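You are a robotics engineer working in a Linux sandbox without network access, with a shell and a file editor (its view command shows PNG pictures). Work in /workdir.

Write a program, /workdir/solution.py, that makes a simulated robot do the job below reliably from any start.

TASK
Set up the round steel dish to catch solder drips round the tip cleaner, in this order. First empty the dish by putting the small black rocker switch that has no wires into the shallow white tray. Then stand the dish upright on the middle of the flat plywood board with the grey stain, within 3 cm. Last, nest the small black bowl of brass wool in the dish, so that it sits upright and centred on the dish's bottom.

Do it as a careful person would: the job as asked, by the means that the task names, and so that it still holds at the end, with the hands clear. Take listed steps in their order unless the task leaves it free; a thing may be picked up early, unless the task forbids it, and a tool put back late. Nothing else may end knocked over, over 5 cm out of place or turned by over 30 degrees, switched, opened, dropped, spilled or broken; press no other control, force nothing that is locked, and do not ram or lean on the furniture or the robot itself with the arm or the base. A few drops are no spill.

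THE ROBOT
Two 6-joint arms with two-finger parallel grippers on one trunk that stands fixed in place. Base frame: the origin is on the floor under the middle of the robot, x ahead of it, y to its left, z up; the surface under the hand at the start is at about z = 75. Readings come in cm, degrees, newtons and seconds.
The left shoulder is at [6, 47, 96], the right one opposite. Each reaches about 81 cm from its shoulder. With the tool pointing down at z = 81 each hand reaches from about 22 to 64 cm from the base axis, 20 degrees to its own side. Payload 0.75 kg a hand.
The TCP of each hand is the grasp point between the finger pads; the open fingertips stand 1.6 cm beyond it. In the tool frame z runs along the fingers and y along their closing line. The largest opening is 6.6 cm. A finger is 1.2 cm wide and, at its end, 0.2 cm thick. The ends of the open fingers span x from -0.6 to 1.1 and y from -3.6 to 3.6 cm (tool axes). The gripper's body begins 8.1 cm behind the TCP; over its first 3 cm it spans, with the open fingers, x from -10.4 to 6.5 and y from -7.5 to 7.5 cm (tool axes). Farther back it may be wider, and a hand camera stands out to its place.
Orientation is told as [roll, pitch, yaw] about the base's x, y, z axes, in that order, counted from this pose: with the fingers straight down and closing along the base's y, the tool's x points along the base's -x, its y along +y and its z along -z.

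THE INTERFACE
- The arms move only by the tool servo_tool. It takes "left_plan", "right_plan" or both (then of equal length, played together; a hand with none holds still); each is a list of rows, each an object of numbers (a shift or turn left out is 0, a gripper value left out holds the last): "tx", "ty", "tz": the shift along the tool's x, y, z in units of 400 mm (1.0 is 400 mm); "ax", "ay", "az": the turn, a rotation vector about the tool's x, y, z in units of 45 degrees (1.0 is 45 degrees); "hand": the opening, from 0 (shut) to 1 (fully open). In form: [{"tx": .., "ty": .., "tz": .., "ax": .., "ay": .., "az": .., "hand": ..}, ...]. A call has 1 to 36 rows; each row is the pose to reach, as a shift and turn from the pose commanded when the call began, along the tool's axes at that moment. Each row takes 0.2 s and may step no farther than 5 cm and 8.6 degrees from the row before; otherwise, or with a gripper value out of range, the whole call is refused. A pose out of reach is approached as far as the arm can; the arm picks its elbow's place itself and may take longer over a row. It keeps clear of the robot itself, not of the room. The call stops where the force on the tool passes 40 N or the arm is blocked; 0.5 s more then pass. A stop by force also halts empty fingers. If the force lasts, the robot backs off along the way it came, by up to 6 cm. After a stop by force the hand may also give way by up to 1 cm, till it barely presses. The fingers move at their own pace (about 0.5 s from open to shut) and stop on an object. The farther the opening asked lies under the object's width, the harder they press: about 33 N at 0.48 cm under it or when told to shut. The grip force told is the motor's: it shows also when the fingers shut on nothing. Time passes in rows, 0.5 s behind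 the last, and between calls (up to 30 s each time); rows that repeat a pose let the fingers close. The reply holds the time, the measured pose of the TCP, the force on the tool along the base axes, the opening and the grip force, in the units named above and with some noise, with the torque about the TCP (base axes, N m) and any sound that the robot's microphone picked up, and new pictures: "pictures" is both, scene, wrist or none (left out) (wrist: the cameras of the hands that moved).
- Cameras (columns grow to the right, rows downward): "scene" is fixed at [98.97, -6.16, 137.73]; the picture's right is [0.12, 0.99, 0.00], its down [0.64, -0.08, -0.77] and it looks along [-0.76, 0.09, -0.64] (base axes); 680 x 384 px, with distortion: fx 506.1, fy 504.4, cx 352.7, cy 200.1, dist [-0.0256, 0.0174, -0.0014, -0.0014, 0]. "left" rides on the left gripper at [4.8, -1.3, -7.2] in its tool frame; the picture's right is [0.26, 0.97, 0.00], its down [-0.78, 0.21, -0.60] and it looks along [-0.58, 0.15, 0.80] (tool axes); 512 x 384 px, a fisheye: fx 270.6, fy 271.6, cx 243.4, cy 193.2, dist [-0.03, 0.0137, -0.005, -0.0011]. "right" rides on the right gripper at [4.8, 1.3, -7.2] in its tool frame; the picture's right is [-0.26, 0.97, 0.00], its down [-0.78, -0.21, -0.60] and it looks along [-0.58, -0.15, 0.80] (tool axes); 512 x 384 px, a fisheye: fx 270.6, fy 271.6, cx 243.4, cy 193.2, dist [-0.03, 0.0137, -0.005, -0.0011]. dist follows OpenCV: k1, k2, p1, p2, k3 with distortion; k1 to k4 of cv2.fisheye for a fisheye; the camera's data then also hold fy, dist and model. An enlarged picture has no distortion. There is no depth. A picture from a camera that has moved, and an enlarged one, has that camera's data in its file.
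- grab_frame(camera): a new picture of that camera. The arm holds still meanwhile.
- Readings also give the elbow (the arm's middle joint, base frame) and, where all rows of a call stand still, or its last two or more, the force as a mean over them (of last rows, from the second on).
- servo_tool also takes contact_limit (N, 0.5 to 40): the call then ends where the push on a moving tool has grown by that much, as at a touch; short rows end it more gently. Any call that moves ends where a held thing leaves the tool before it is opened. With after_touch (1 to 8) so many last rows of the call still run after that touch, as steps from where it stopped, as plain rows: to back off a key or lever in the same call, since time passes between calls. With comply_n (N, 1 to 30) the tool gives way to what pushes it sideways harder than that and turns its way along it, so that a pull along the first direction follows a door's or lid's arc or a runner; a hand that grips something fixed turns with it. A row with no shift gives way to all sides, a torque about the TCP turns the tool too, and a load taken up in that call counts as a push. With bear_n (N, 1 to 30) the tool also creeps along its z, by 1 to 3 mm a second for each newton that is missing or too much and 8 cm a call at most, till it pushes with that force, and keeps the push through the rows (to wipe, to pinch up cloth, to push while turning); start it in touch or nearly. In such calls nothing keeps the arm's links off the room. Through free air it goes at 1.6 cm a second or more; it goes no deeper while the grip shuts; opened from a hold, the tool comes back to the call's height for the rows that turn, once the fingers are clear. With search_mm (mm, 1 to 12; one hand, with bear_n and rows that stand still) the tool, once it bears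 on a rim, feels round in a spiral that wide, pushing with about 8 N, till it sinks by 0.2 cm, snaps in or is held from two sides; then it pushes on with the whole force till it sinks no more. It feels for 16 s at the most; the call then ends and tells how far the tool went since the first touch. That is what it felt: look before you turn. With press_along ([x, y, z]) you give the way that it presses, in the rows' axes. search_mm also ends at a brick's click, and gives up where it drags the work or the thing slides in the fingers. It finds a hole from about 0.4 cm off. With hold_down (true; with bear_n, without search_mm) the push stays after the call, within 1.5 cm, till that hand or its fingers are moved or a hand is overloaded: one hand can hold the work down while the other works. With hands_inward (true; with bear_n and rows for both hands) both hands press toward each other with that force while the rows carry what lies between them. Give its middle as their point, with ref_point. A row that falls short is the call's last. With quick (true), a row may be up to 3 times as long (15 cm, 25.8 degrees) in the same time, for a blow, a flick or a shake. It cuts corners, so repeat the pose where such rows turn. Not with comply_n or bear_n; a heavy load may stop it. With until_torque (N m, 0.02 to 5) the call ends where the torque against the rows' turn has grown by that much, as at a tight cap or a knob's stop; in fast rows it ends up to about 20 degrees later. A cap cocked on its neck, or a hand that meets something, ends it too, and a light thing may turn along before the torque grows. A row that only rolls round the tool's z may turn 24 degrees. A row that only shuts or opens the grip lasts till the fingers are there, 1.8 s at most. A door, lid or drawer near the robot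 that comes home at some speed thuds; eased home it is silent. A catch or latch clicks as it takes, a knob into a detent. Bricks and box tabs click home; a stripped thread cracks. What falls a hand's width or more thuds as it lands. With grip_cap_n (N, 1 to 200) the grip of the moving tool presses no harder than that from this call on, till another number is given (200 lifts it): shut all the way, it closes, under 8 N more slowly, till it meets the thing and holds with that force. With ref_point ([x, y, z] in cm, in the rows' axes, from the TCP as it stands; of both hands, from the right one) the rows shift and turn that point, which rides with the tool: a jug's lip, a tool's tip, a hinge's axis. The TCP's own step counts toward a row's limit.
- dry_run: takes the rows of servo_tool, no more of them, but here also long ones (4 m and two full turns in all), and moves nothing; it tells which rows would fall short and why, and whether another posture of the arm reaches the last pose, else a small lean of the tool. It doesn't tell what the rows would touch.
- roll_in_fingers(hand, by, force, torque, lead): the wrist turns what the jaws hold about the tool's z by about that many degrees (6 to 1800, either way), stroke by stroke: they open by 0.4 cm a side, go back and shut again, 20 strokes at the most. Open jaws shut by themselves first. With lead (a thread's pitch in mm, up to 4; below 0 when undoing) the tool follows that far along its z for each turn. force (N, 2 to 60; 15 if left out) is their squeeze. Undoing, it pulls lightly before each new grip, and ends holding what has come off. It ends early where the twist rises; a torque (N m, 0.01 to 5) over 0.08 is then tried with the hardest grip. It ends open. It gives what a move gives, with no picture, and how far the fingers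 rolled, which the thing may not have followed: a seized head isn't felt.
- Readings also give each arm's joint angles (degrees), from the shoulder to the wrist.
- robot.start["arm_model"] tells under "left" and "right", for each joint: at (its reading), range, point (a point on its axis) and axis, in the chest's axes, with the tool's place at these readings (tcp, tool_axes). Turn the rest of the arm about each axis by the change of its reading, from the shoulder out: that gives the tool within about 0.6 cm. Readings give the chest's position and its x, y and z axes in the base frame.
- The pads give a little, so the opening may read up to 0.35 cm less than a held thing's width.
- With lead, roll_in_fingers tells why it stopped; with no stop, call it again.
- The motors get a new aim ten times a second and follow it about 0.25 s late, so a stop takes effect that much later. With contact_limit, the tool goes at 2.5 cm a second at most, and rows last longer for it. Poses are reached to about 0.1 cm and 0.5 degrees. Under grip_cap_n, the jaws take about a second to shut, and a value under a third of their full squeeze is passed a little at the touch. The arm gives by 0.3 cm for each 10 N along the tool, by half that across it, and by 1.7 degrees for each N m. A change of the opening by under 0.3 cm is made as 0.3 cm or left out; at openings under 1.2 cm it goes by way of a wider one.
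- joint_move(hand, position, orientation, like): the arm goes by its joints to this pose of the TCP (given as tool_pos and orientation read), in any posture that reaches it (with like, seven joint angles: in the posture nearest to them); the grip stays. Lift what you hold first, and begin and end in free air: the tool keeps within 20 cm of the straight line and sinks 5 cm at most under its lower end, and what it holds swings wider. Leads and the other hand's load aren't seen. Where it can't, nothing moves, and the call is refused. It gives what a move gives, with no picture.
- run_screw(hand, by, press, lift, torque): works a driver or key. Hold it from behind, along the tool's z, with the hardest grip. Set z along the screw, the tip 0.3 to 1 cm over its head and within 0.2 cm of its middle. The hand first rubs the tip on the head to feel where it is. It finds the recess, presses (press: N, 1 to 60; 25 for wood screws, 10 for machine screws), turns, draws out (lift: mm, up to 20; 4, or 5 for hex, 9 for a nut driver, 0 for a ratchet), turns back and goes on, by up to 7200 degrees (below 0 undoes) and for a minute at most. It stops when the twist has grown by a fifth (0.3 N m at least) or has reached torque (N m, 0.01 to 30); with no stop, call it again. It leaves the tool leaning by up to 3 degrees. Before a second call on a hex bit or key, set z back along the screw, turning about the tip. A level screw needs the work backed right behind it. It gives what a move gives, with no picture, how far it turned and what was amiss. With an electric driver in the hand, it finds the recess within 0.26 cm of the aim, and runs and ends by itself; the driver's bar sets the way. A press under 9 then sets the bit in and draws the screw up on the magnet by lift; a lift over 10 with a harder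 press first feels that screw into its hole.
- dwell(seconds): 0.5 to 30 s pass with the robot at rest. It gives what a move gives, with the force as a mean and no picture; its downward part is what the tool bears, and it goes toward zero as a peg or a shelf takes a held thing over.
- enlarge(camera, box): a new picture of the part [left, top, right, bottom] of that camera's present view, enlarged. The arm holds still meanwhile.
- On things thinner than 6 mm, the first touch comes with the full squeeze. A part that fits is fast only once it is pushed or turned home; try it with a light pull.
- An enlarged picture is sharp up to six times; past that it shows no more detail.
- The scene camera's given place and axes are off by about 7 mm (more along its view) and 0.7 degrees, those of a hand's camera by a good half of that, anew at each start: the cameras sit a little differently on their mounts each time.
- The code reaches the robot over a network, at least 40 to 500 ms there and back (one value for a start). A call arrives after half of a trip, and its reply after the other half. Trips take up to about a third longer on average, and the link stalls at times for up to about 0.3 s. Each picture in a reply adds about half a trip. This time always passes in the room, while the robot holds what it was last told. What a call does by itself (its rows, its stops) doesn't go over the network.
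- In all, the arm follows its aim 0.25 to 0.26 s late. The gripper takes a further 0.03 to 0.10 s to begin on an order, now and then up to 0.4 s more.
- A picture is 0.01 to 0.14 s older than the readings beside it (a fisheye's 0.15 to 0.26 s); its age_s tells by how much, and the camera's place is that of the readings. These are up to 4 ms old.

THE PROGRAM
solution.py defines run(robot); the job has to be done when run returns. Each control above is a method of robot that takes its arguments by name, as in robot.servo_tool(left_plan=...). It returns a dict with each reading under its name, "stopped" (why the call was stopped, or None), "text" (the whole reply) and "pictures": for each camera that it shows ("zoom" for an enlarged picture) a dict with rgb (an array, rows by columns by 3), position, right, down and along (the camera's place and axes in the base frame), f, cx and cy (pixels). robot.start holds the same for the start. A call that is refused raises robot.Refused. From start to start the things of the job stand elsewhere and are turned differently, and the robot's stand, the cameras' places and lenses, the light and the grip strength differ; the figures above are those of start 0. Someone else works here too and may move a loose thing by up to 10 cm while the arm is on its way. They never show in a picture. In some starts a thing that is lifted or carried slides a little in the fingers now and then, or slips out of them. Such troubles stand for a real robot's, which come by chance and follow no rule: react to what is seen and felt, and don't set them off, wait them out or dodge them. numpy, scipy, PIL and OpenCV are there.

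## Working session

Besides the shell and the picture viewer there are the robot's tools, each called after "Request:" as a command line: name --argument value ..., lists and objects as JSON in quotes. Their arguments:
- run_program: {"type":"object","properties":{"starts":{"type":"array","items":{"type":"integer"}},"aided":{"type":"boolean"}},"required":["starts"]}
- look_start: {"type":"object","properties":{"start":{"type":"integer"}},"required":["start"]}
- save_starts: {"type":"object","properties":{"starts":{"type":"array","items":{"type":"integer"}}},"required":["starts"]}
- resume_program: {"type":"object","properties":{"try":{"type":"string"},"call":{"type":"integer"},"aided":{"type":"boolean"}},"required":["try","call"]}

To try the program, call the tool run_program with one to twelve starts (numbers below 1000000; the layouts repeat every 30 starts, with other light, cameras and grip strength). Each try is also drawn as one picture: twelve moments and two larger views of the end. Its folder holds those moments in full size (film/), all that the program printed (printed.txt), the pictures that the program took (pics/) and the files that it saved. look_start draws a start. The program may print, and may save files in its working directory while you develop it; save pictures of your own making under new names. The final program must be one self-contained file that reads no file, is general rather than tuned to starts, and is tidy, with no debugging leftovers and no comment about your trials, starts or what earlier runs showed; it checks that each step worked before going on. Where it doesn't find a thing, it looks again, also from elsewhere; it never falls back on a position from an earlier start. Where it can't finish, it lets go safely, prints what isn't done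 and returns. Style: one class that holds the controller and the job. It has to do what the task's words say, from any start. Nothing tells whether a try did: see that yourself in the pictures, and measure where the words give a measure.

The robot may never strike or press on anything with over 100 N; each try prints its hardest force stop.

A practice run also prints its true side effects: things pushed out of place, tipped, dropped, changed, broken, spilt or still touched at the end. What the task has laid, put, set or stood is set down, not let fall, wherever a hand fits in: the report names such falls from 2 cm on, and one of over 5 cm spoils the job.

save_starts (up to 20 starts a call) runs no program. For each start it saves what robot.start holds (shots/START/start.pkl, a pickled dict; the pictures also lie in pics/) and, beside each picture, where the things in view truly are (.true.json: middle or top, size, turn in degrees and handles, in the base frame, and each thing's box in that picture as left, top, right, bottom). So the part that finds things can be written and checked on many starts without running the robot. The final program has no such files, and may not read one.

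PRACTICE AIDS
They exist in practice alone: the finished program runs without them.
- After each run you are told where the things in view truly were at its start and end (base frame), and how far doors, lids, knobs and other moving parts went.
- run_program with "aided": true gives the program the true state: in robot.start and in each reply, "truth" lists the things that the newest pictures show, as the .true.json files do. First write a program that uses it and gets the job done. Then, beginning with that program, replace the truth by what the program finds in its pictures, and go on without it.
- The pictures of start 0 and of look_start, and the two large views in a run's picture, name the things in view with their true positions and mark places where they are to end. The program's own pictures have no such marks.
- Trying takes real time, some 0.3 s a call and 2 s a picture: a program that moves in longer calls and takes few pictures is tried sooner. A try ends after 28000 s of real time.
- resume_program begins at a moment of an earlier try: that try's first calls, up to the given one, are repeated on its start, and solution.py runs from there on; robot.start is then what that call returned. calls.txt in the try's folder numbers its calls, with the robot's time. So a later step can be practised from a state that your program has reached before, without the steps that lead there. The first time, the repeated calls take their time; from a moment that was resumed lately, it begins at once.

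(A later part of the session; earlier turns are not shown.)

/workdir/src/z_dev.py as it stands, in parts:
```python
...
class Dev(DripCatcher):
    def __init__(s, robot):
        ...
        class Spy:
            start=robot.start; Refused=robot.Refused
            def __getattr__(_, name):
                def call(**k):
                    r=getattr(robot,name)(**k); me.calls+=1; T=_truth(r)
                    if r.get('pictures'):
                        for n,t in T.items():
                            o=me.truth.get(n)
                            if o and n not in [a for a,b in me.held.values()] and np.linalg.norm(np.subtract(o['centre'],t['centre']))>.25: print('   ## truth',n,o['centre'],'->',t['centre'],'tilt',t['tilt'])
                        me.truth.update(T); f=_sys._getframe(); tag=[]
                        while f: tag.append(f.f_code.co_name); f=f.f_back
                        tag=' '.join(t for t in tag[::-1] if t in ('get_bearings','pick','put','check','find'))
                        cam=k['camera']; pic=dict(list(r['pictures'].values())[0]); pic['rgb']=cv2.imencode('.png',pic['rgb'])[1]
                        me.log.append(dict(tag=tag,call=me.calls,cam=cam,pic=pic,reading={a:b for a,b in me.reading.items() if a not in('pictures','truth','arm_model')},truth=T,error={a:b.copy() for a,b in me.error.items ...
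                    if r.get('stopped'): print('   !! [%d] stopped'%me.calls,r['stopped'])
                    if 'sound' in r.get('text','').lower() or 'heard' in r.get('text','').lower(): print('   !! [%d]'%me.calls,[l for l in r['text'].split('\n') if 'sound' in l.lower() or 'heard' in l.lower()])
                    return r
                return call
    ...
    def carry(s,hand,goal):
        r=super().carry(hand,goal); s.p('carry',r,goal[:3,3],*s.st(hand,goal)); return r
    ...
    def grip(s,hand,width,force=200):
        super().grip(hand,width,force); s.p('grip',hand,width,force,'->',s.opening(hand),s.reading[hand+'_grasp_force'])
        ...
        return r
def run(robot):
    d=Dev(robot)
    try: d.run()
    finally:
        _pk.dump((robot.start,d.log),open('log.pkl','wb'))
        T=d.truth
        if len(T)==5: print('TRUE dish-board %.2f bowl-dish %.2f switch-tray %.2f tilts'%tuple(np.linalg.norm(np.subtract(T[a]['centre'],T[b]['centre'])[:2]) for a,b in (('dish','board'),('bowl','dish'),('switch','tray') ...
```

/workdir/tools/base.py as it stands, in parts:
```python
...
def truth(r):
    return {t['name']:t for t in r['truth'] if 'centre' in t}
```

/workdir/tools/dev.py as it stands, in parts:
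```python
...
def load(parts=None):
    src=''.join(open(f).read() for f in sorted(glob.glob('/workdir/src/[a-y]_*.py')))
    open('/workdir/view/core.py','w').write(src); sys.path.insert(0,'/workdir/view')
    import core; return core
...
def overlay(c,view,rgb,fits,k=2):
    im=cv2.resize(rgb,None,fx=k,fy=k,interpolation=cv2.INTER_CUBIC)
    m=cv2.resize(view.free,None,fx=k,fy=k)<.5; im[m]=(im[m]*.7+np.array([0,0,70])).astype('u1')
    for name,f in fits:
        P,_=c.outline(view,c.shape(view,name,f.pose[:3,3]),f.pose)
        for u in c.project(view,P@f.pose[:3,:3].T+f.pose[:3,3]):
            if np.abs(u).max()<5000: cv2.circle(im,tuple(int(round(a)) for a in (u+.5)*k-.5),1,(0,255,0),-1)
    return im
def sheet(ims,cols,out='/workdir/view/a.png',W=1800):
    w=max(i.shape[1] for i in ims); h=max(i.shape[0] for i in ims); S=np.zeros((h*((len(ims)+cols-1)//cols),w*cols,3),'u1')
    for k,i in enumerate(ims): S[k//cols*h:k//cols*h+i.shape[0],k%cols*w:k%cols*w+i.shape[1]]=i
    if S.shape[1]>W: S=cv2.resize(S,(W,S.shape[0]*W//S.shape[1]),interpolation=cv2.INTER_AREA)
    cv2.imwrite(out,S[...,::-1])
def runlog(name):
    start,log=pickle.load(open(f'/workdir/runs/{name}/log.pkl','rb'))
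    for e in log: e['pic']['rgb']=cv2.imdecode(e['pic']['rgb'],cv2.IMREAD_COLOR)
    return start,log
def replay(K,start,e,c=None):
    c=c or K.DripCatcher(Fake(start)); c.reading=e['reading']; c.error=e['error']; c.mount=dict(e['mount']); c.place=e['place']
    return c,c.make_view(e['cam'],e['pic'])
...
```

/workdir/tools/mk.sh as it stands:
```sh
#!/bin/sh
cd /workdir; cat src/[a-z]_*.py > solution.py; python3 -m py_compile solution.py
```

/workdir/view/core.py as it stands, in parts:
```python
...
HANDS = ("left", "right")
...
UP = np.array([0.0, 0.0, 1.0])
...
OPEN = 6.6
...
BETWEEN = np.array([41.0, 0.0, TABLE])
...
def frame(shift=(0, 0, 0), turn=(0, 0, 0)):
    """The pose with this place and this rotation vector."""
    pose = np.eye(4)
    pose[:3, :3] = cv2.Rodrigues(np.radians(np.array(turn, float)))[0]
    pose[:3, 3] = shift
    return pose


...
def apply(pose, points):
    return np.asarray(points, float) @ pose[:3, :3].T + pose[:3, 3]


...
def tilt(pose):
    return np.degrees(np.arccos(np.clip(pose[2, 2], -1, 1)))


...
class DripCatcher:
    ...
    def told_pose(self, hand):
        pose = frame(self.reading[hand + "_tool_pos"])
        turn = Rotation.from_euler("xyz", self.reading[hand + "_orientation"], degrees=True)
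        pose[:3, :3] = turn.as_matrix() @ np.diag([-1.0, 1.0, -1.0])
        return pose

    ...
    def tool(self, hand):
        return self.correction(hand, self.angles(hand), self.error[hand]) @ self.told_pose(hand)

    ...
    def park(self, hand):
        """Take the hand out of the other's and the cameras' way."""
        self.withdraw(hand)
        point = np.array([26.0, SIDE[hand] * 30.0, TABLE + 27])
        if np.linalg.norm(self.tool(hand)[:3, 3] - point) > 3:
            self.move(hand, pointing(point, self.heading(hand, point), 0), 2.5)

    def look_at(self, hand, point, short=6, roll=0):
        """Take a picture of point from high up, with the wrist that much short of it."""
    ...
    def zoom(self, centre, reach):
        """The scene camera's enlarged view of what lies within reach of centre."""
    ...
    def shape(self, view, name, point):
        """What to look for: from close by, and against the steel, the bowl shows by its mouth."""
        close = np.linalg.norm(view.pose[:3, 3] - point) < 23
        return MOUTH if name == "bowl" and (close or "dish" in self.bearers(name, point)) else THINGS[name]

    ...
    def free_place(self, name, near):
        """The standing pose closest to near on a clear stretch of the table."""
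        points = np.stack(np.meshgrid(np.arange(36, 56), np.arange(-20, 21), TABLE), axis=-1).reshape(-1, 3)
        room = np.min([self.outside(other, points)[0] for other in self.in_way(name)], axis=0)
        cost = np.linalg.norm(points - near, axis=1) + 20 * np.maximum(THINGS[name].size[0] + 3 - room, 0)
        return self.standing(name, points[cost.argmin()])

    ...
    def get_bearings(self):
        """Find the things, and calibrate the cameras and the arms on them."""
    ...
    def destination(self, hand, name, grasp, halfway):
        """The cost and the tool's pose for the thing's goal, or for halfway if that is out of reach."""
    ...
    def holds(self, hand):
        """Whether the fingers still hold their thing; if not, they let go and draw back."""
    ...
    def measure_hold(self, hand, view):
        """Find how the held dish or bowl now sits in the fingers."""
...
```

View /workdir/view/a.png

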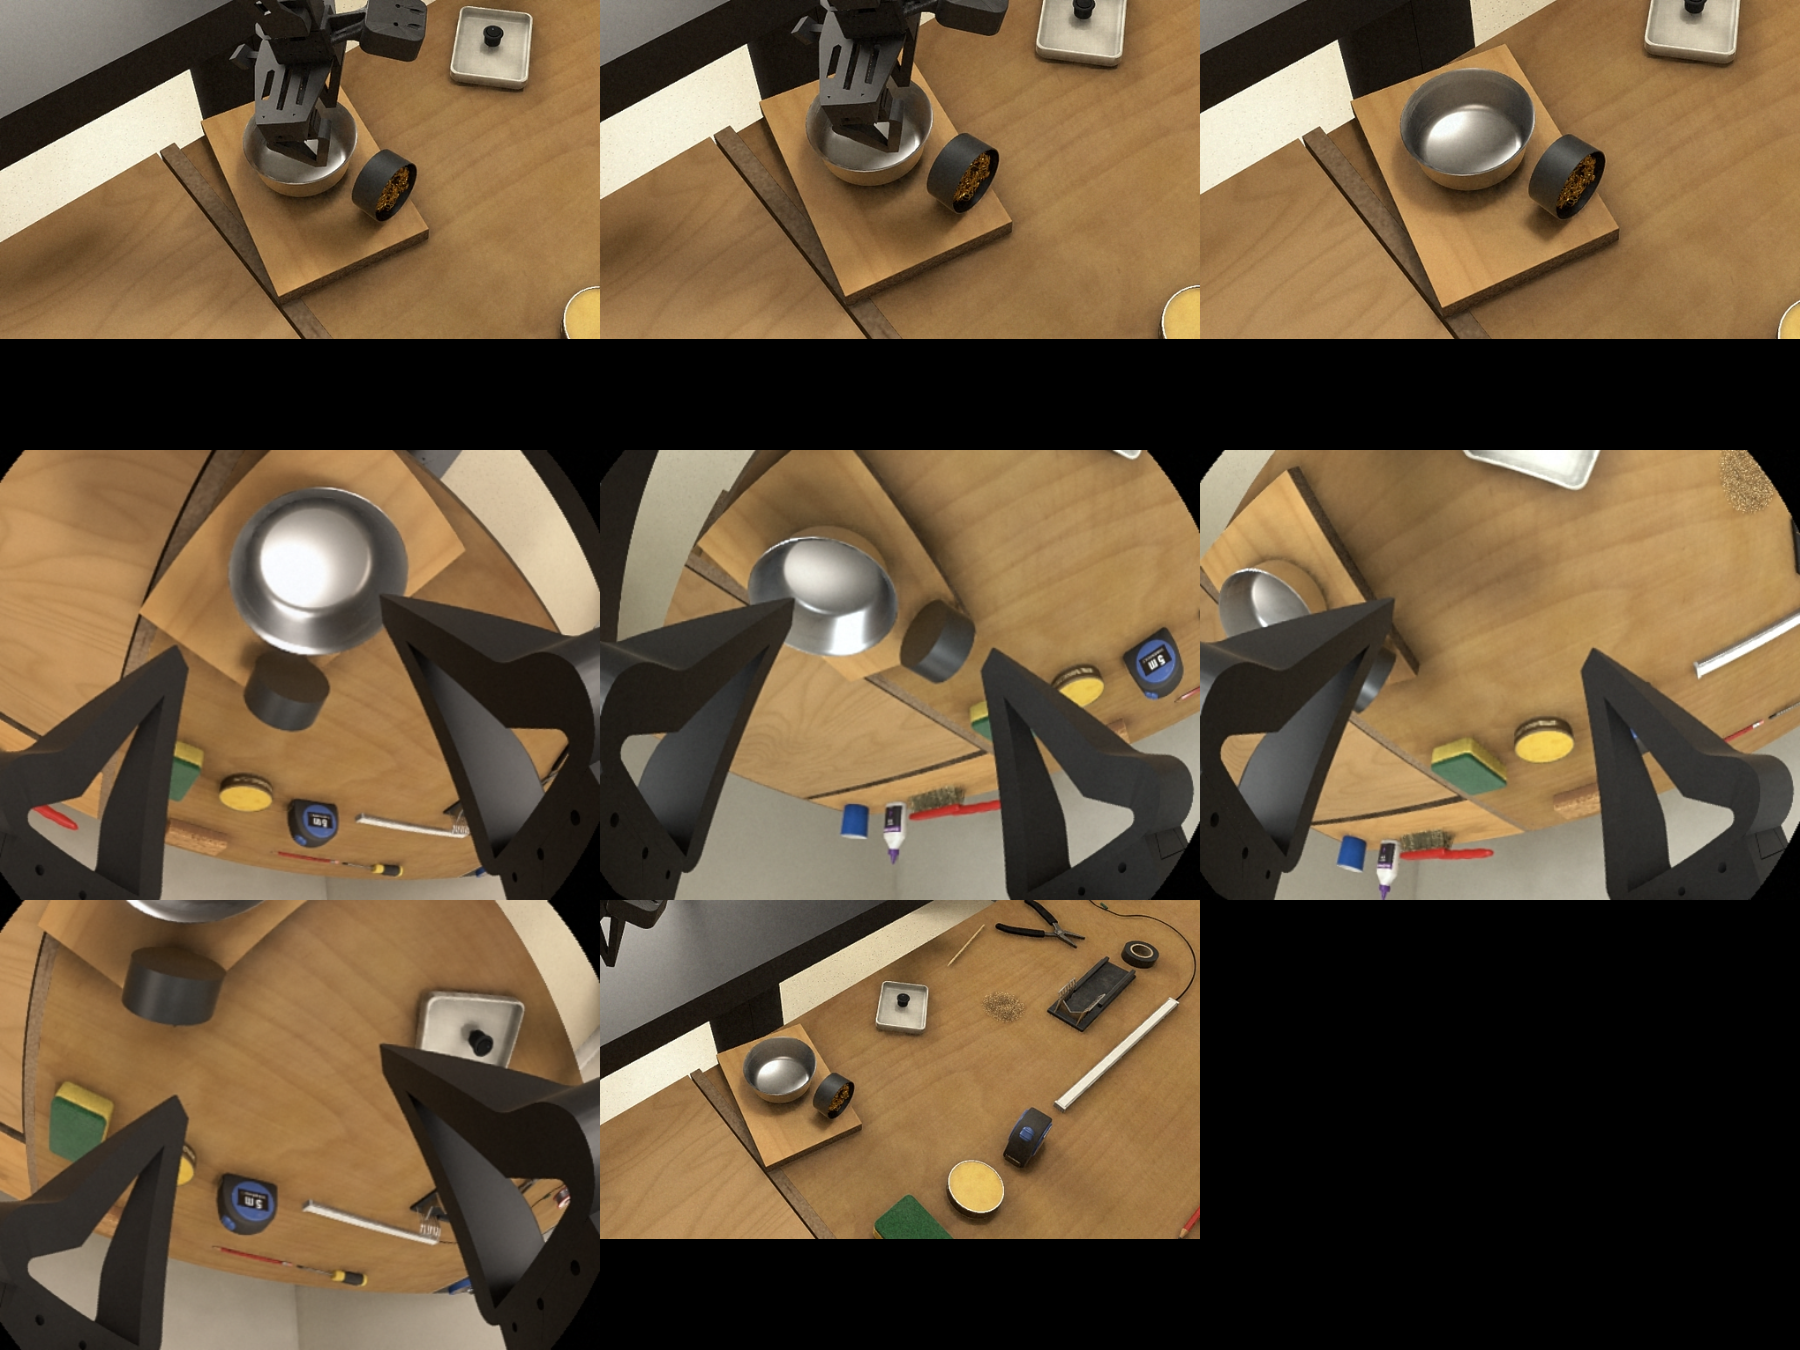

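```bash
cd /workdir && python3 - <<'E'
s=open('src/z_dev.py').read()
s=s.replace('''def run(robot):
    d=Dev(robot)
''','''    def get_bearings(s):
        if not _CFG: return super().get_bearings()
        e=_OLD[1][_CFG['entry']]; s.error=e['error']; s.mount=dict(e['mount']); s.place=e['place']; s.held=dict(e['held']); s.done=set(_CFG['done'])
        s.reading={**e['reading'],'stopped':None}; s.aim={h:s.told_pose(h) for h in HANDS}
        exec(_CFG['code'],{**globals(),'s':s})
    def drop(s,off,name='bowl',target='dish',ang=0,pics=True):
        hand=list(s.held)[0]; grasp=s.held[hand][1]; goal=s.destination(hand,name,grasp,s.free_place(name,BETWEEN))[1]
        d=(s.tool(hand)-goal)[:3,3]*[1,1,0]; d=apply(frame(turn=ang*UP),d/np.linalg.norm(d)); s.carry(hand,frame(d*off)@goal); s.grip(hand,OPEN); s.holds(hand)
        if pics: s.pics(s.place[name][:3,3])
    def pics(s,c):
        for h in HANDS: s.park(h)
        s.zoom(c,15)
        for h in HANDS: s.look_at(h,c)
        print('NOW',s.truth['bowl'],s.truth['dish'])
import os as _os, json as _js
_CFG=_js.load(open('/workdir/resume.json')) if _os.path.exists('/workdir/resume.json') else None
_OLD=_pk.load(open('/workdir/runs/%s/log.pkl'%_CFG['run'],'rb')) if _CFG else None
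def run(robot):
    d=Dev(robot)
''')
s=s.replace("start=robot.start; Refused","start=_OLD[0] if _CFG else robot.start; Refused")
s=s.replace("_pk.dump((robot.start,d.log)","_pk.dump((d.robot.start,d.log)")
open('src/z_dev.py','w').write(s)
E
cat > tools/cfg.sh <<'E'
#!/bin/sh
# cfg.sh run entry done code
python3 - "$@" <<'P'
import sys,json
json.dump(dict(run=sys.argv[1],entry=int(sys.argv[2]),done=sys.argv[3].split(',') if sys.argv[3] else [],code=sys.argv[4]),open('/workdir/resume.json','w'))
P
sh /workdir/tools/mk.sh
E
sh tools/cfg.sh 014_start12 39 switch,dish "s.drop(2.6); raise RuntimeError('end')"
python3 -c "
import pickle
s=pickle.load(open('shots/0/start.pkl','rb')); print(s['arm_model']['left']['range'], s['arm_model']['left']['at'])"
```

```text
[[-175.0, 175.0], [-104.0, 70.0], [0.0, 0.0], [2.0, 178.0], [-175.0, 175.0], [-105.0, 126.0], [-175.0, 175.0]] [51.74, 16.23, 0.0, 74.06, 0.0, 90.48, 51.63]
```

Request:
resume_program --try "014_start12" --call 122 --aided true

```text
start 12: the program crashed; ended at 202 s after 4 calls; force stops 0; side effects: tip cleaner tipped; picture: runs/015_start12/film.png
truly, at the start (base frame, cm): spare rocker switch middle [53.0, 5.0, 76.5], turned -90.0 degrees; sleeve tray top [35.6, 13.5, 75.4], turned 130.0 degrees; steel dish middle [53.0, 5.0, 77.0], turned -90.0 degrees; plywood offcut middle [36.9, -13.1, 75.9], turned -13.0 degrees; brass wool tip cleaner middle [55.1, -10.1, 76.4], turned -28.0 degrees; sleeve tray middle [35.6, 13.5, 75.8], turned 130.0 degrees; spare switch rocker middle [53.0, 5.0, 77.6], turned to -8.0 degrees (shut -8.0, open 8.0); sponge middle [66.0, -14.0, 76.6]; wooden stick middle [31.0, 36.0, 75.2], turned -76.0 degrees; wax tin middle [66.0, -3.0, 76.0], turned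 -90.0 degrees; tape measure middle [66.0, 8.0, 78.3], turned -80.0 degrees
truly, at the end (base frame, cm): spare rocker switch middle [35.2, 13.8, 76.5], turned -104.0 degrees; sleeve tray top [35.6, 13.5, 75.4], turned 130.0 degrees; steel dish middle [35.6, -12.7, 78.8], turned -115.0 degrees; plywood offcut middle [36.9, -13.1, 75.9], turned -13.0 degrees; brass wool tip cleaner middle [46.3, -16.2, 79.8], turned 99.0 degrees; spare switch rocker middle [35.2, 13.8, 77.6], turned to -8.0 degrees (shut -8.0, open 8.0); sponge middle [66.0, -14.0, 76.6]; sleeve tray middle [35.6, 13.5, 75.8], turned 130.0 degrees; wooden stick middle [31.0, 36.0, 75.2], turned -76.0 degrees; wax tin middle [66.0, -3.0, 76.0], turned -90.0 degrees; tape measure middle [66.0, 8.0, 78.3], turned -80.0 degrees; pliers handle middle [36.8, 49.0, 75.5], turned to 41.0 degrees (shut 0.0, open 44.0); flat-nose pliers middle [37.4, 55.1, 75.6], turned -90.0 degrees; wired switch rocker middle [24.2, 62.1, 76.5], turned to -8.0 degrees (shut -8.0, open 8.0); wired rocker switch middle [24.8, 62.8, 75.9], turned -36.0 degrees; soldering iron rest middle [55.0, 42.9, 77.7], turned -86.0 degrees
truly, parts that move: spare switch rocker turns from -8 (shut) to 8 (open) degrees: -8 at the start, -8 to -8 on the way, -8 at the end; pliers handle turns from 0 (shut) to 44 (open) degrees: 41 at the start, 41 to 41 on the way, 41 at the end; wired switch rocker turns from -8 (shut) to 8 (open) degrees: -8 at the start, -8 to -8 on the way, -8 at the end; hinged desk lid turns from 0 (shut) to 80 (open) degrees: -0 at the start, -0 to -0 on the way, -0 at the end
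   !! [1] stopped stopped in row 19 (right hand): the held thing left the tool; the commanded pose is now the measured one
  [2|-1] grip right 6.6 200 -> 6.59 0.1
  [3|-1] grip right 6.6 200 -> 6.59 0.0
  [3|-1] carry False [ 38.59 -12.25  80.62] err [ 1.72  0.46  5.69  1.34 -1.52 -0.56] q [45. 26. 94.  1. 48. -2.] F [-3.1, -2.2, -1.3] w 6.59
  [4|-1] grip right 6.6 200 -> 6.59 0.1
TRUE dish-board 1.39 bowl-dish 19.88 switch-tray 0.50 tilts [0, 0, 0] calls 4 pics 0
Traceback (most recent call last):
  File "solution.py", line 1027, in run
    try: d.run()
         ~~~~~^^
  File "solution.py", line 934, in run
    self.work()
    ~~~~~~~~~^^
  File "solution.py", line 914, in work
    self.get_bearings()
    ~~~~~~~~~~~~~~~~~^^
  File "solution.py", line 1012, in get_bearings
    exec(_CFG['code'],{**globals(),'s':s})
    ~~~~^^^^^^^^^^^^^^^^^^^^^^^^^^^^^^^^^^
  File "<string>", line 1, in <module>
  File "solution.py", line 1015, in drop
    d=(s.tool(hand)-goal)[:3,3]*[1,1,0]; d=apply(frame(turn=ang*UP),d/np.linalg.norm(d)); s.carry(hand,frame(d*off)@goal); s.grip(hand,OPEN); s.holds(hand)
                                                                                                                                              ~~~~~~~^^^^^^
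  File "solution.py", line 828, in holds
    name, grasp = self.held[hand]
                  ~~~~~~~~~^^^^^^
KeyError: 'right'
```

```bash
cd /workdir && sed -n '/PLAN dish/,/PLAN bowl/p' runs/014_start12/printed.txt | cut -c1-220; for k in 8 9 10 13; do echo $k; grep -A4 "hold bowl" runs/014_start$k/printed.txt | cut -c1-200| head -8; done
```

```text
  [58|22] PLAN dish left lean 19 strain 0.0 gap 6.26 0.3s
  [59|22] move left [45.75  4.67 88.12] lean 19 err [-0.12  0.15  0.05  0.53  0.24  0.22] q [ 49.  38.  70.  -6.  55. -12.] F [-13.0, 14.6, -1.2] w 6.59
  [60|23] see left dish True 0.97/0.96 [53.35  5.16 75.07] tilt 0 off [0.36 0.16 0.12] true tilt 0
  [61|23] grip left 2.6 200 -> 2.6 0.1
  [62|23] move left [47.24  3.75 82.95] lean 19 err [ 0.02 -0.    0.03 -0.2  -0.07 -0.05] q [ 48.  45.  67.  -6.  50. -12.] F [-12.2, 12.9, 3.0] w 2.6
  [62|23] trim True 0 err [ 0.02 -0.    0.03 -0.2  -0.07 -0.05] q [ 48.  45.  67.  -6.  50. -12.] F [-12.2, 12.9, 3.0] w 2.6
  [63|24] see left dish True 1.00/0.79 [53.39  5.15 75.05] tilt 0 off [0.39 0.15 0.1 ] true tilt 0
  [64|24] move left [47.83  3.38 81.04] lean 19 err [ 0.18  0.   -0.03 -0.1  -0.04  0.06] q [ 48.  48.  65.  -6.  49. -13.] F [-13.8, 14.5, 4.0] w 2.6
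  [65|24] trim True 1 err [ 0.02  0.02 -0.05 -0.12  0.48  0.12] q [ 48.  48.  65.  -6.  49. -13.] F [-14.7, 16.0, 2.6] w 2.6
  [66|25] see left dish True 1.00/0.76 [53.43  5.09 75.08] tilt 0 off [0.43 0.09 0.13] true tilt 0
  [67|25] move left [48.57  2.88 78.71] lean 19 err [ 0.   -0.15 -0.02 -0.1  -0.05  0.16] q [ 48.  52.  61.  -6.  48. -12.] F [-9.8, 10.8, 4.9] w 2.6
  [72|25] trim True 5 err [-0.05  0.04 -0.09  0.31  0.25  0.04] q [ 48.  52.  61.  -6.  49. -13.] F [-11.9, 11.1, 2.4] w 2.6
  [73|26] see left dish True 0.98/0.71 [53.43  5.11 75.07] tilt 0 off [0.43 0.11 0.12] true tilt 0
  [74|26] grip left 0 200 -> 0.29 30.3
  [75|26] move left [48.53  2.91 80.97] lean 19 err [ 0.13  0.06 -0.   -0.04 -0.14  0.16] q [ 47.  50.  61.  -6.  51. -13.] F [6.4, -6.9, -8.4] w 0.21
  [76|26] carry True [48.53  2.91 78.63] err [0.13 0.1  2.43 0.11 0.02 0.24] q [ 47.  50.  61.  -6.  52. -13.] F [11.2, -13.0, -7.4] w 0.21
  [77|27] hold dish 0.93/0.57 slid [-0.   -0.68  0.32  5.15  0.51 -1.32] tilt 5.5 off [0.52 0.15 0.01] true tilt 5
  [77|27] see left board None 0.31/0.16
  [78|28] see scene board True 0.77/1.00 [ 37.2  -13.08  75.  ] tilt 0 off [ 0.3   0.02 -0.  ] true tilt 0
  [79|28] move left [48.6   2.96 81.83] lean 19 err [-0.07  0.19 -0.34  0.41  0.32  0.21] q [ 47.  50.  61.  -6.  53. -13.] F [2.6, -2.0, -8.9] w 0.21
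  [80|28] carry True [ 32.25 -11.93  80.32] err [ 0.07  0.    1.22  0.05 -0.35 -0.26] q [ 67.  55.  52.  -4.  52. -32.] F [-9.4, 23.6, 1.2] w 0.21
  [81|29] hold dish 0.88/0.57 slid [ 0.36  0.59  0.75 -0.81  2.89  1.12] tilt 3.4 off [ 1.35 -0.15 -0.42] true tilt 0
  [81|29] see left board True 0.80/0.38 [ 37.16 -13.    75.  ] tilt 0 off [0.26 0.1  0.  ] true tilt 0
  [82|29] move left [ 32.27 -11.96  82.29] lean 23 err [ 0.   -0.01  0.03 -0.27  0.01 -0.02] q [ 67.  54.  52.  -4.  52. -31.] F [6.2, -11.9, -8.4] w 0.21
  [83|29] carry True [ 31.33 -12.81  81.05] err [-0.02 -0.13  1.16 -0.09 -0.29 -0.14] q [ 69.  55.  50.  -8.  52. -15.] F [-3.3, 10.7, 3.1] w 0.21
  [84|30] hold dish 0.79/0.58 slid [-0.02  0.25  0.2  -0.62 -0.03  0.23] tilt 1.0 off [ 1.62 -0.03 -0.47] true tilt 3
  [84|30] see left board True 0.71/0.32 [ 37.33 -13.01  75.  ] tilt 0 off [0.43 0.09 0.  ] true tilt 0
  [85|30] trim True 1 err [-0.04 -0.01 -0.04  0.59 -0.76  0.38] q [ 69.  55.  50.  -8.  53. -14.] F [-8.3, 24.4, 1.4] w 0.21
  [86|30] move left [ 31.26 -12.74  81.94] lean 24 err [ 0.08 -0.18  0.22 -0.2  -0.01  0.01] q [ 69.  55.  50.  -7.  53. -15.] F [4.6, -13.7, -5.6] w 0.21
  [88|30] touch True 0.92(-6) 0.65(-5) -0.45(2) err [-0.11  0.37 -0.45  0.4  -0.01 -0.11] q [ 69.  55.  52.  -8.  50. -15.] F [5.7, -11.6, 2.5] w 0.21
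  [89|30] grip left 3.4000000000000004 200 -> 3.4 0.0
  [90|30] move left [ 29.69 -10.52  86.  ] lean 24 err [ 0.22 -0.32  0.5  -0.31 -0.19  0.19] q [ 70.  46.  59.  -8.  53. -14.] F [10.3, -24.3, -3.4] w 3.4
  [91|30] grip left 6.6 200 -> 6.59 0.1
   ## truth dish [35.8, -13.2, 80.4] -> [35.6, -12.6, 78.8] tilt 0
  [92|31] see left board None 0.57/0.75 0.57/0.75 0.57/0.75
  [92|31] see left dish True 0.88/0.92 [ 36.08 -12.47  77.01] tilt 0 off [0.48 0.13 0.26] true tilt 0
  [92|31] DONE dish [-1.25  0.54  2.  ]
  [93|32] see scene dish True 0.76/1.00 [ 36.2  -12.72  77.  ] tilt 0 off [ 0.6  -0.12  0.25] true tilt 0
  [94|33] see scene bowl True 0.54/1.00 0.53/1.00 0.85/1.00 [ 55.78 -10.33  75.94] tilt 2 off [ 0.64 -0.21  0.94] true tilt 0
  [94|33] PLAN bowl right lean 12 strain 0.4 gap 1.84 0.6s
8
  [112|38] hold bowl 1.00/0.72 slid [ 0.05  0.12 -0.02 -0.22 -0.39  0.05] tilt 0.5 off [ 0.08  0.05 -0.05] true tilt 0
  [112|38] see right dish None 0.00/0.00
  [113|39] see scene dish True 0.83/1.00 [38.43 -2.36 76.87] tilt 0 off [0.13 0.34 0.12] true tilt 0
  [114|39] carry True [38.57 -2.19 80.28] err [ 0.29  0.01  5.18  0.55 -1.02 -0.17] q [53. 38. 74.  1. 56.  4.] F [17.0, 20.9, -4.9] w 5.95
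  [115|40] hold bowl 0.98/0.71 slid [-0.01 -0.07 -0.1   1.3  -0.21 -0.23] tilt 2.1 off [ 0.04 -0.06  0.15] true tilt 1
  [115|40] see right dish True 0.94/0.39 [38.43 -2.61 76.73] tilt 0 off [ 0.13  0.09 -0.02] true tilt 0
  [117|40] trim True 2 err [-0.06 -0.03 -0.06 -1.1  -1.37 -0.17] q [53. 38. 74.  1. 58.  4.] F [8.6, 10.4, -6.3] w 5.95
  [118|40] move right [38.61 -2.45 80.73] lean 12 err [ 0.11  0.24  0.41  0.5  -0.64 -0.05] q [53. 42. 76.  3. 51.  3.] F [2.2, 5.4, 5.2] w 5.95
9
  [123|39] hold bowl 1.00/0.72 slid [ 0.05  0.06  0.01  0.11  0.09 -0.01] tilt 0.7 off [-0.08  0.43  0.2 ] true tilt 0
  [123|39] see right dish None 0.00/0.00
  [124|40] see scene dish True 0.86/1.00 [38.8  -8.69 77.1 ] tilt 0 off [0.1  0.61 0.35] true tilt 0
  [125|40] carry True [38.95 -8.62 80.45] err [ 0.36 -0.11  4.87  0.1  -0.75 -0.16] q [48. 32. 85.  1. 56. -1.] F [15.5, 16.7, -5.3] w 6.04
  [126|41] hold bowl 1.00/0.72 slid [ 0.02 -0.05 -0.05  1.29 -0.07 -0.18] tilt 1.9 off [-0.09  0.24  0.11] true tilt 0
  [126|41] see right dish True 1.00/0.43 [38.52 -8.96 76.8 ] tilt 0 off [-0.18  0.34  0.05] true tilt 0
  [129|41] trim True 3 err [ 0.05 -0.02 -0.03 -0.86 -0.51  0.24] q [48. 32. 85.  2. 56. -2.] F [9.4, 10.2, -5.1] w 6.04
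  [130|41] move right [38.77 -8.76 80.8 ] lean 8 err [ 0.1   0.2   0.14  0.1  -0.31 -0.24] q [48. 36. 87.  3. 50. -2.] F [1.8, 3.0, 4.8] w 6.04
10
  [108|38] hold bowl 1.00/0.72 slid [ 0.04  0.06 -0.03  0.92  0.09 -0.2 ] tilt 1.3 off [0.33 0.32 0.13] true tilt 0
  [108|38] see right dish None 0.00/0.00
  [109|39] see scene dish True 0.65/0.43 [33.28 -5.67 76.94] tilt 0 off [0.68 0.23 0.19] true tilt 0
  [110|39] carry True [33.37 -5.53 80.29] err [ 0.22 -0.05  4.86  0.12 -0.4  -0.13] q [57. 29. 92. -2. 49. 10.] F [11.8, 15.3, -5.1] w 6.07
  [111|40] hold bowl 1.00/0.72 slid [ 0.07 -0.09 -0.11  1.18  0.26 -0.24] tilt 1.4 off [0.29 0.21 0.19] true tilt 1
  [111|40] see right dish True 1.00/0.40 [32.92 -5.73 76.86] tilt 0 off [0.32 0.17 0.11] true tilt 0
  [113|40] trim True 2 err [-0.04  0.09 -0.08 -0.6  -0.07 -0.04] q [57. 29. 92. -1. 49.  9.] F [8.9, 13.1, -5.6] w 6.07
  [114|40] move right [33.14 -5.54 80.82] lean 13 err [ 0.04  0.13  0.04  0.16 -0.44 -0.08] q [57. 33. 94. -1. 42.  9.] F [0.4, 1.9, 4.4] w 6.07
13
  [131|41] hold bowl 1.00/0.74 slid [-0.02 -0.09 -0.09  0.23 -0.16 -0.1 ] tilt 1.1 off [0.11 0.18 0.14] true tilt 1
  [131|41] see right dish None 0.00/0.00
  [132|42] see scene dish None 0.00/0.00
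  [133|42] move right [60.05 -9.99 80.7 ] lean 23 err [-0.06 -0.04 -0.37 -0.1   0.43 -0.06] q [33. 59. 45.  3. 54. -6.] F [-6.1, -3.8, -9.4] w 6.11
  [134|42] carry True [39.17 -6.78 80.64] err [ 0.39  0.12  5.38  0.27 -1.02  0.1 ] q [51. 26. 96. -3. 33.  6.] F [12.6, 15.4, -4.0] w 6.11
  [135|43] hold bowl 0.94/0.72 slid [ 0.05 -0.04 -0.08  0.72  0.24 -0.28] tilt 1.5 off [0.08 0.17 0.13] true tilt 1
  [135|43] see right dish True 0.94/0.38 [39.   -6.8  76.76] tilt 0 off [0.2  0.2  0.01] true tilt 0
  [136|43] trim True 1 err [ 0.05  0.01 -0.11 -0.44 -0.42  0.3 ] q [51. 26. 96. -1. 34.  4.] F [11.2, 12.3, -7.9] w 6.11
```

```bash
cd /workdir/tools && cat > w2.py <<'E'
from dev import *
K=load(); ims=[]
for run,idx in (('014_start12',(27,29,30)),('013_start2',(27,29,30))):
  start,log=runlog(run)
  for i in idx:
    e=log[i]
    if e['cam']=='scene' or not e['held']: continue
    c,v=replay(K,start,e); c.held=dict(e['held']); hand=e['cam']; name=c.held[hand][0]
    c.measure_hold(hand,v); P=c.tool(hand)@np.linalg.inv(c.held[hand][1])
    print(run,i,e['truth'][name],K.apply(P,K.UP*2.05),K.tilt(P))
    ims.append(overlay(c,v,e['pic']['rgb'],[(name,K.SimpleNamespace(pose=P))]))
sheet(ims,3,W=2100)
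E
python3 w2.py
```

```text
014_start12 27 {'name': 'steel dish', 'centre': [52.7, 4.8, 79.1], 'size': [11.0, 10.7, 4.1], 'yaw': -91.0, 'tilt': 5, 'foot_top_z': [76.4, 81.8]} [53.22  4.95 79.11] 5.451340264485039
014_start12 29 {'name': 'steel dish', 'centre': [36.7, -13.1, 79.9], 'size': [11.0, 10.7, 4.1], 'yaw': -127.0, 'tilt': 0, 'foot_top_z': [77.8, 82.0]} [ 38.05 -13.25  79.48] 3.4425388283008416
014_start12 30 {'name': 'steel dish', 'centre': [35.8, -13.2, 80.4], 'size': [11.0, 10.7, 4.1], 'yaw': -115.0, 'tilt': 3, 'foot_top_z': [78.1, 82.8]} [ 37.42 -13.23  79.93] 0.9537604959751378
013_start2 27 {'name': 'steel dish', 'centre': [53.5, 9.6, 77.4], 'size': [11.0, 10.7, 4.1], 'yaw': -92.0, 'tilt': 6, 'foot_top_z': [74.6, 80.2]} [53.13  9.33 78.84] 10.904868983590898
013_start2 29 {'name': 'steel dish', 'centre': [34.6, -4.1, 79.3], 'size': [11.0, 10.7, 4.1], 'yaw': -115.0, 'tilt': 8, 'foot_top_z': [76.4, 82.2]} [34.62 -3.81 79.62] 7.145110136574032
```

View /workdir/view/a.png

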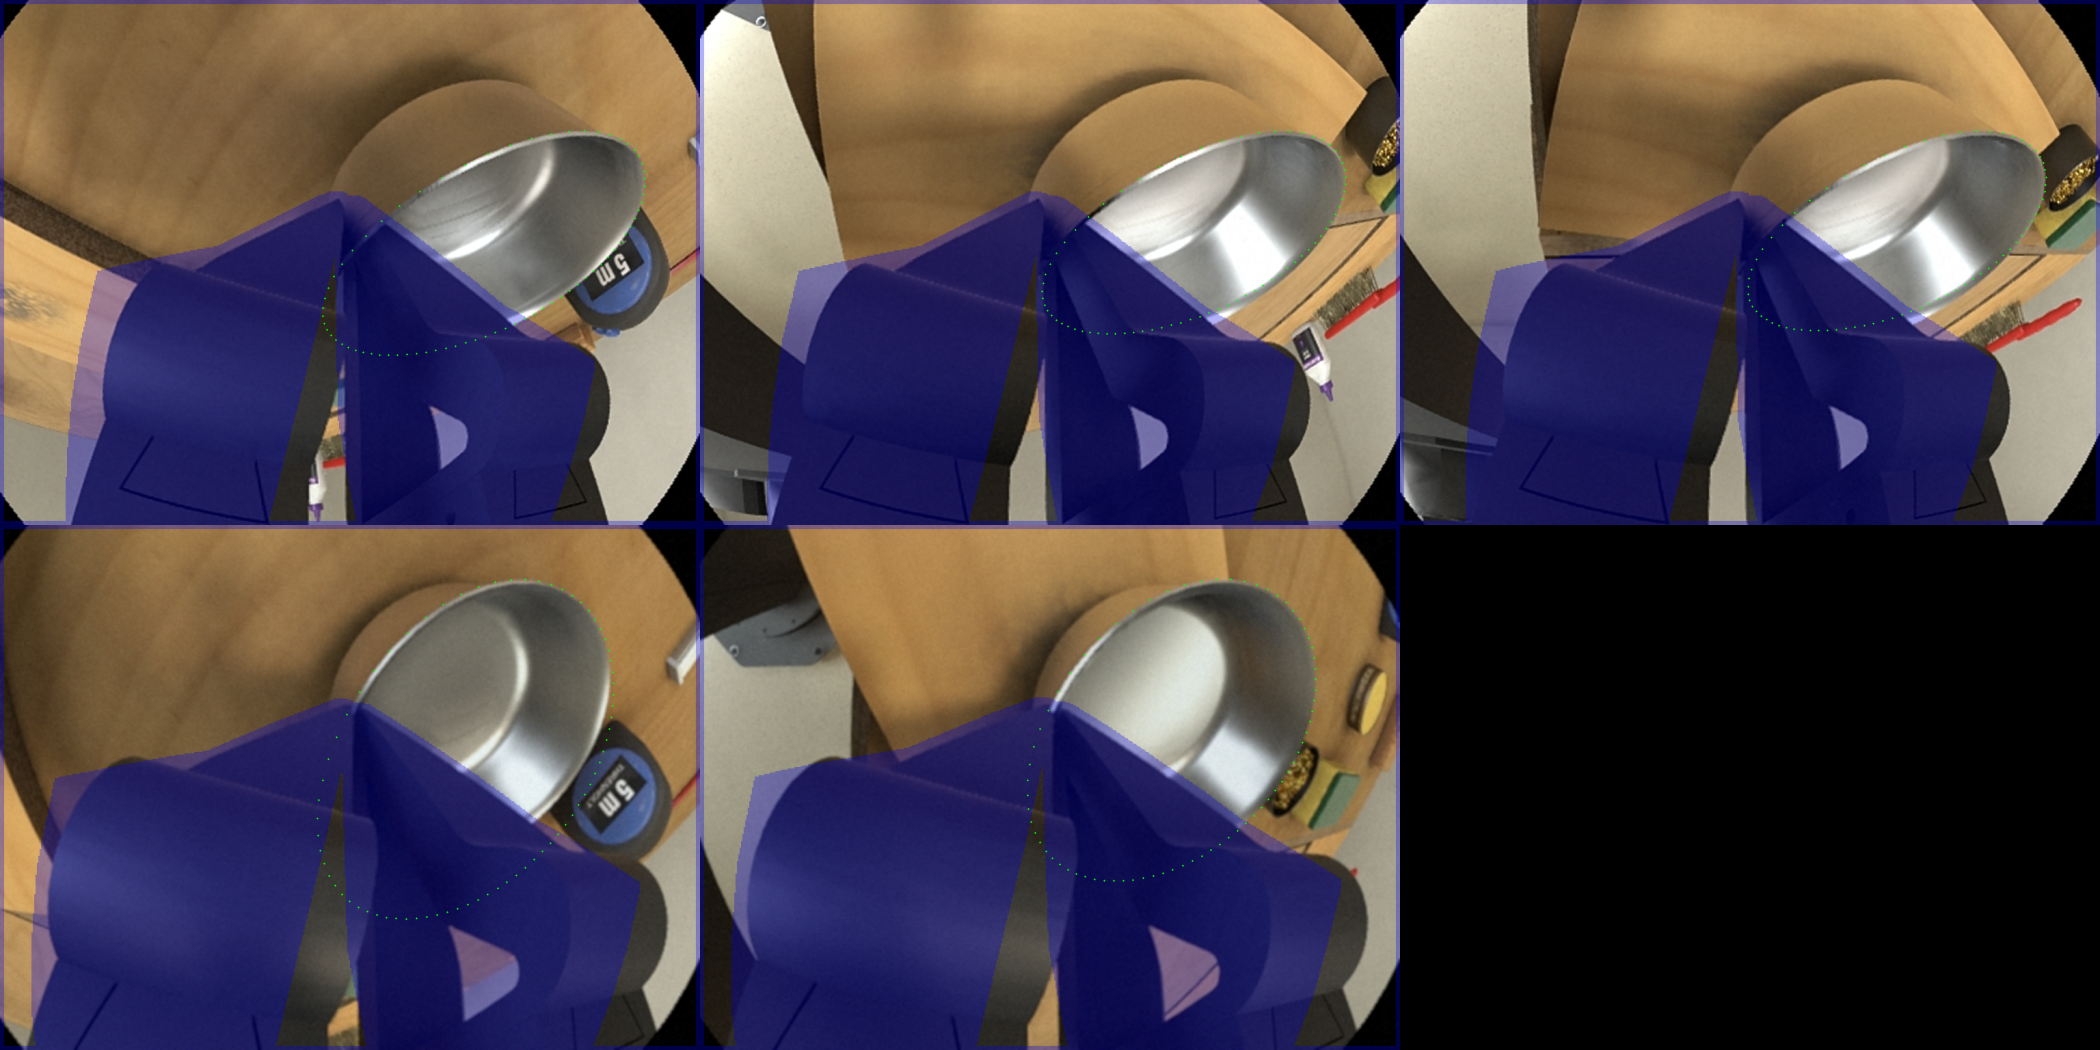

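```bash
cd /workdir && python3 - <<'E'
s=open('src/z_dev.py').read()
s=s.replace("s.carry(hand,frame(d*off)@goal); s.grip(hand,OPEN); s.holds(hand)","\n        if s.carry(hand,frame(d*off)@goal): s.grip(hand,OPEN); s.holds(hand)")
open('src/z_dev.py','w').write(s)
E
sh tools/cfg.sh 014_start10 39 switch,dish "s.drop(2.8); raise RuntimeError('end')"
```

```text
(no output)
```

Request:
resume_program --try "014_start10" --call 109 --aided true

```text
start 10: the program ran to its end; ended at 208 s after 12 calls; force stops 0; side effects: tip cleaner tipped; picture: runs/016_start10/film.png
truly, at the start (base frame, cm): spare rocker switch middle [53.0, 10.0, 76.5], turned -90.0 degrees; sleeve tray top [29.8, 27.3, 75.4], turned 91.0 degrees; steel dish middle [53.0, 10.0, 77.0], turned -90.0 degrees; plywood offcut middle [32.7, -5.8, 75.9], turned -73.0 degrees; brass wool tip cleaner middle [48.7, -3.1, 76.4], turned 168.0 degrees; sleeve tray middle [29.8, 27.3, 75.8], turned 91.0 degrees; spare switch rocker middle [53.0, 10.0, 77.6], turned to -8.0 degrees (shut -8.0, open 8.0); wooden stick middle [31.0, 41.0, 75.2], turned -76.0 degrees; sponge middle [66.0, -9.0, 76.6]; wax tin middle [66.0, 2.0, 76.0], turned -90.0 degrees; pliers handle middle [36.8, 54.0, 75.5], turned to 41.0 degrees (shut 0.0, open 44.0); tape measure middle [66.0, 13.0, 78.3], turned -80.0 degrees; soldering iron rest middle [55.0, 48.0, 77.7], turned -86.0 degrees
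truly, at the end (base frame, cm): spare rocker switch middle [29.6, 27.5, 76.5], turned -91.0 degrees; sleeve tray top [29.8, 27.3, 75.4], turned 91.0 degrees; steel dish middle [32.9, -5.9, 78.8], turned -116.0 degrees; plywood offcut middle [32.7, -5.8, 75.9], turned -73.0 degrees; brass wool tip cleaner middle [32.9, -4.4, 80.2], turned -87.0 degrees; spare switch rocker middle [29.6, 27.5, 77.6], turned to -8.0 degrees (shut -8.0, open 8.0); sleeve tray middle [29.8, 27.3, 75.8], turned 91.0 degrees; wooden stick middle [31.0, 41.0, 75.2], turned -76.0 degrees; pliers handle middle [36.8, 54.0, 75.5], turned to 41.0 degrees (shut 0.0, open 44.0); hinged desk lid middle [45.0, -48.0, 72.9], turned to -0.0 degrees (shut 0.0, open 80.0); flat-nose pliers middle [37.4, 60.1, 75.6], turned -90.0 degrees; soldering iron rest middle [55.0, 48.0, 77.7], turned -86.0 degrees
truly, parts that move: spare switch rocker turns from -8 (shut) to 8 (open) degrees: -8 at the start, -8 to -8 on the way, -8 at the end; pliers handle turns from 0 (shut) to 44 (open) degrees: 41 at the start, 41 to 41 on the way, 41 at the end; hinged desk lid turns from 0 (shut) to 80 (open) degrees: -0 at the start, -0 to -0 on the way, -0 at the end; wired switch rocker turns from -8 (shut) to 8 (open) degrees: -8 at the start, -8 to -8 on the way, -8 at the end
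  [1|-1] carry True [36.12 -5.01 80.29] err [ 0.27  0.18  5.8   1.11 -1.75  0.22] q [55. 31. 86. -2. 51.  7.] F [12.2, 15.8, -5.1] w 6.07
  [2|-1] grip right 6.6 200 -> 6.59 0.1
  [3|-1] grip right 6.6 200 -> 6.59 0.2
  [4|-1] grip right 6.6 200 -> 6.59 0.0
  [5|-1] move right [ 26. -30. 102.] lean 0 err [-0.69 -0.41 -1.12  0.96 -0.55  0.07] q [ 40. -19. 120.  -0.  80.   0.] F [8.3, 9.0, 2.0] w 6.59
   ## truth dish [32.6, -5.9, 78.8] -> [32.9, -5.9, 78.8] tilt 0
   ## truth bowl [48.7, -3.0, 78.8] -> [32.9, -4.4, 80.2] tilt 88
  [7|0] move left [33.31  0.18 92.12] lean 6 err [-0.26  0.2   0.11  0.36 -0.02  0.06] q [60. 36. 64. -0. 75.  3.] F [-11.4, 20.2, -4.2] w 6.59
  [9|1] move left [ 26.  30. 102.] lean 0 err [ 0.12 -0.26  0.16 -1.11 -0.45 -0.44] q [ 41. -18. 116.   0.  81.   2.] F [9.5, -9.3, 2.7] w 6.59
  [10|1] move right [33.4  -8.91 92.03] lean 3 err [ 0.39  0.05  0.7  -1.18  0.68 -0.43] q [54. 25. 82. -1. 74.  0.] F [-9.8, -15.8, -2.1] w 6.59
NOW {'name': 'brass wool tip cleaner', 'centre': [32.9, -4.4, 80.2], 'size': [6.2, 6.0, 2.8], 'yaw': -87.0, 'tilt': 88, 'foot_top_z': [76.6, 83.8]} {'name': 'steel dish', 'centre': [32.9, -5.9, 78.8], 'size': [11.0, 10.7, 4.1], 'yaw': -116.0, 'tilt': 0, 'foot_top_z': [76.8, 80.9]}
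Stopped: end
  [12|2] move right [ 26. -30. 102.] lean 0 err [-0.42 -0.05 -0.89  0.96 -0.56  0.57] q [ 41. -18. 119.  -0.  80.  -0.] F [8.9, 9.2, 3.0] w 6.59
switch to tray: done
dish to board: done
bowl to dish: NOT done
TRUE dish-board 0.22 bowl-dish 1.50 switch-tray 0.28 tilts [0, 88, 0] calls 12 pics 3
```

```bash
cd /workdir && sh tools/cfg.sh 014_start10 39 switch,dish "s.drop(4.2); raise RuntimeError('end')"; cd tools; cat > w3.py <<'E'
from dev import *
ims=[]
for run in sys.argv[1:]:
  start,log=runlog(run)
  for e in log[:3]:
    im=e['pic']['rgb']; ims.append(cv2.resize(im,(600,int(600*im.shape[0]/im.shape[1]))))
sheet(ims,3)
E
python3 w3.py 016_start10
```

```text
(no output)
```

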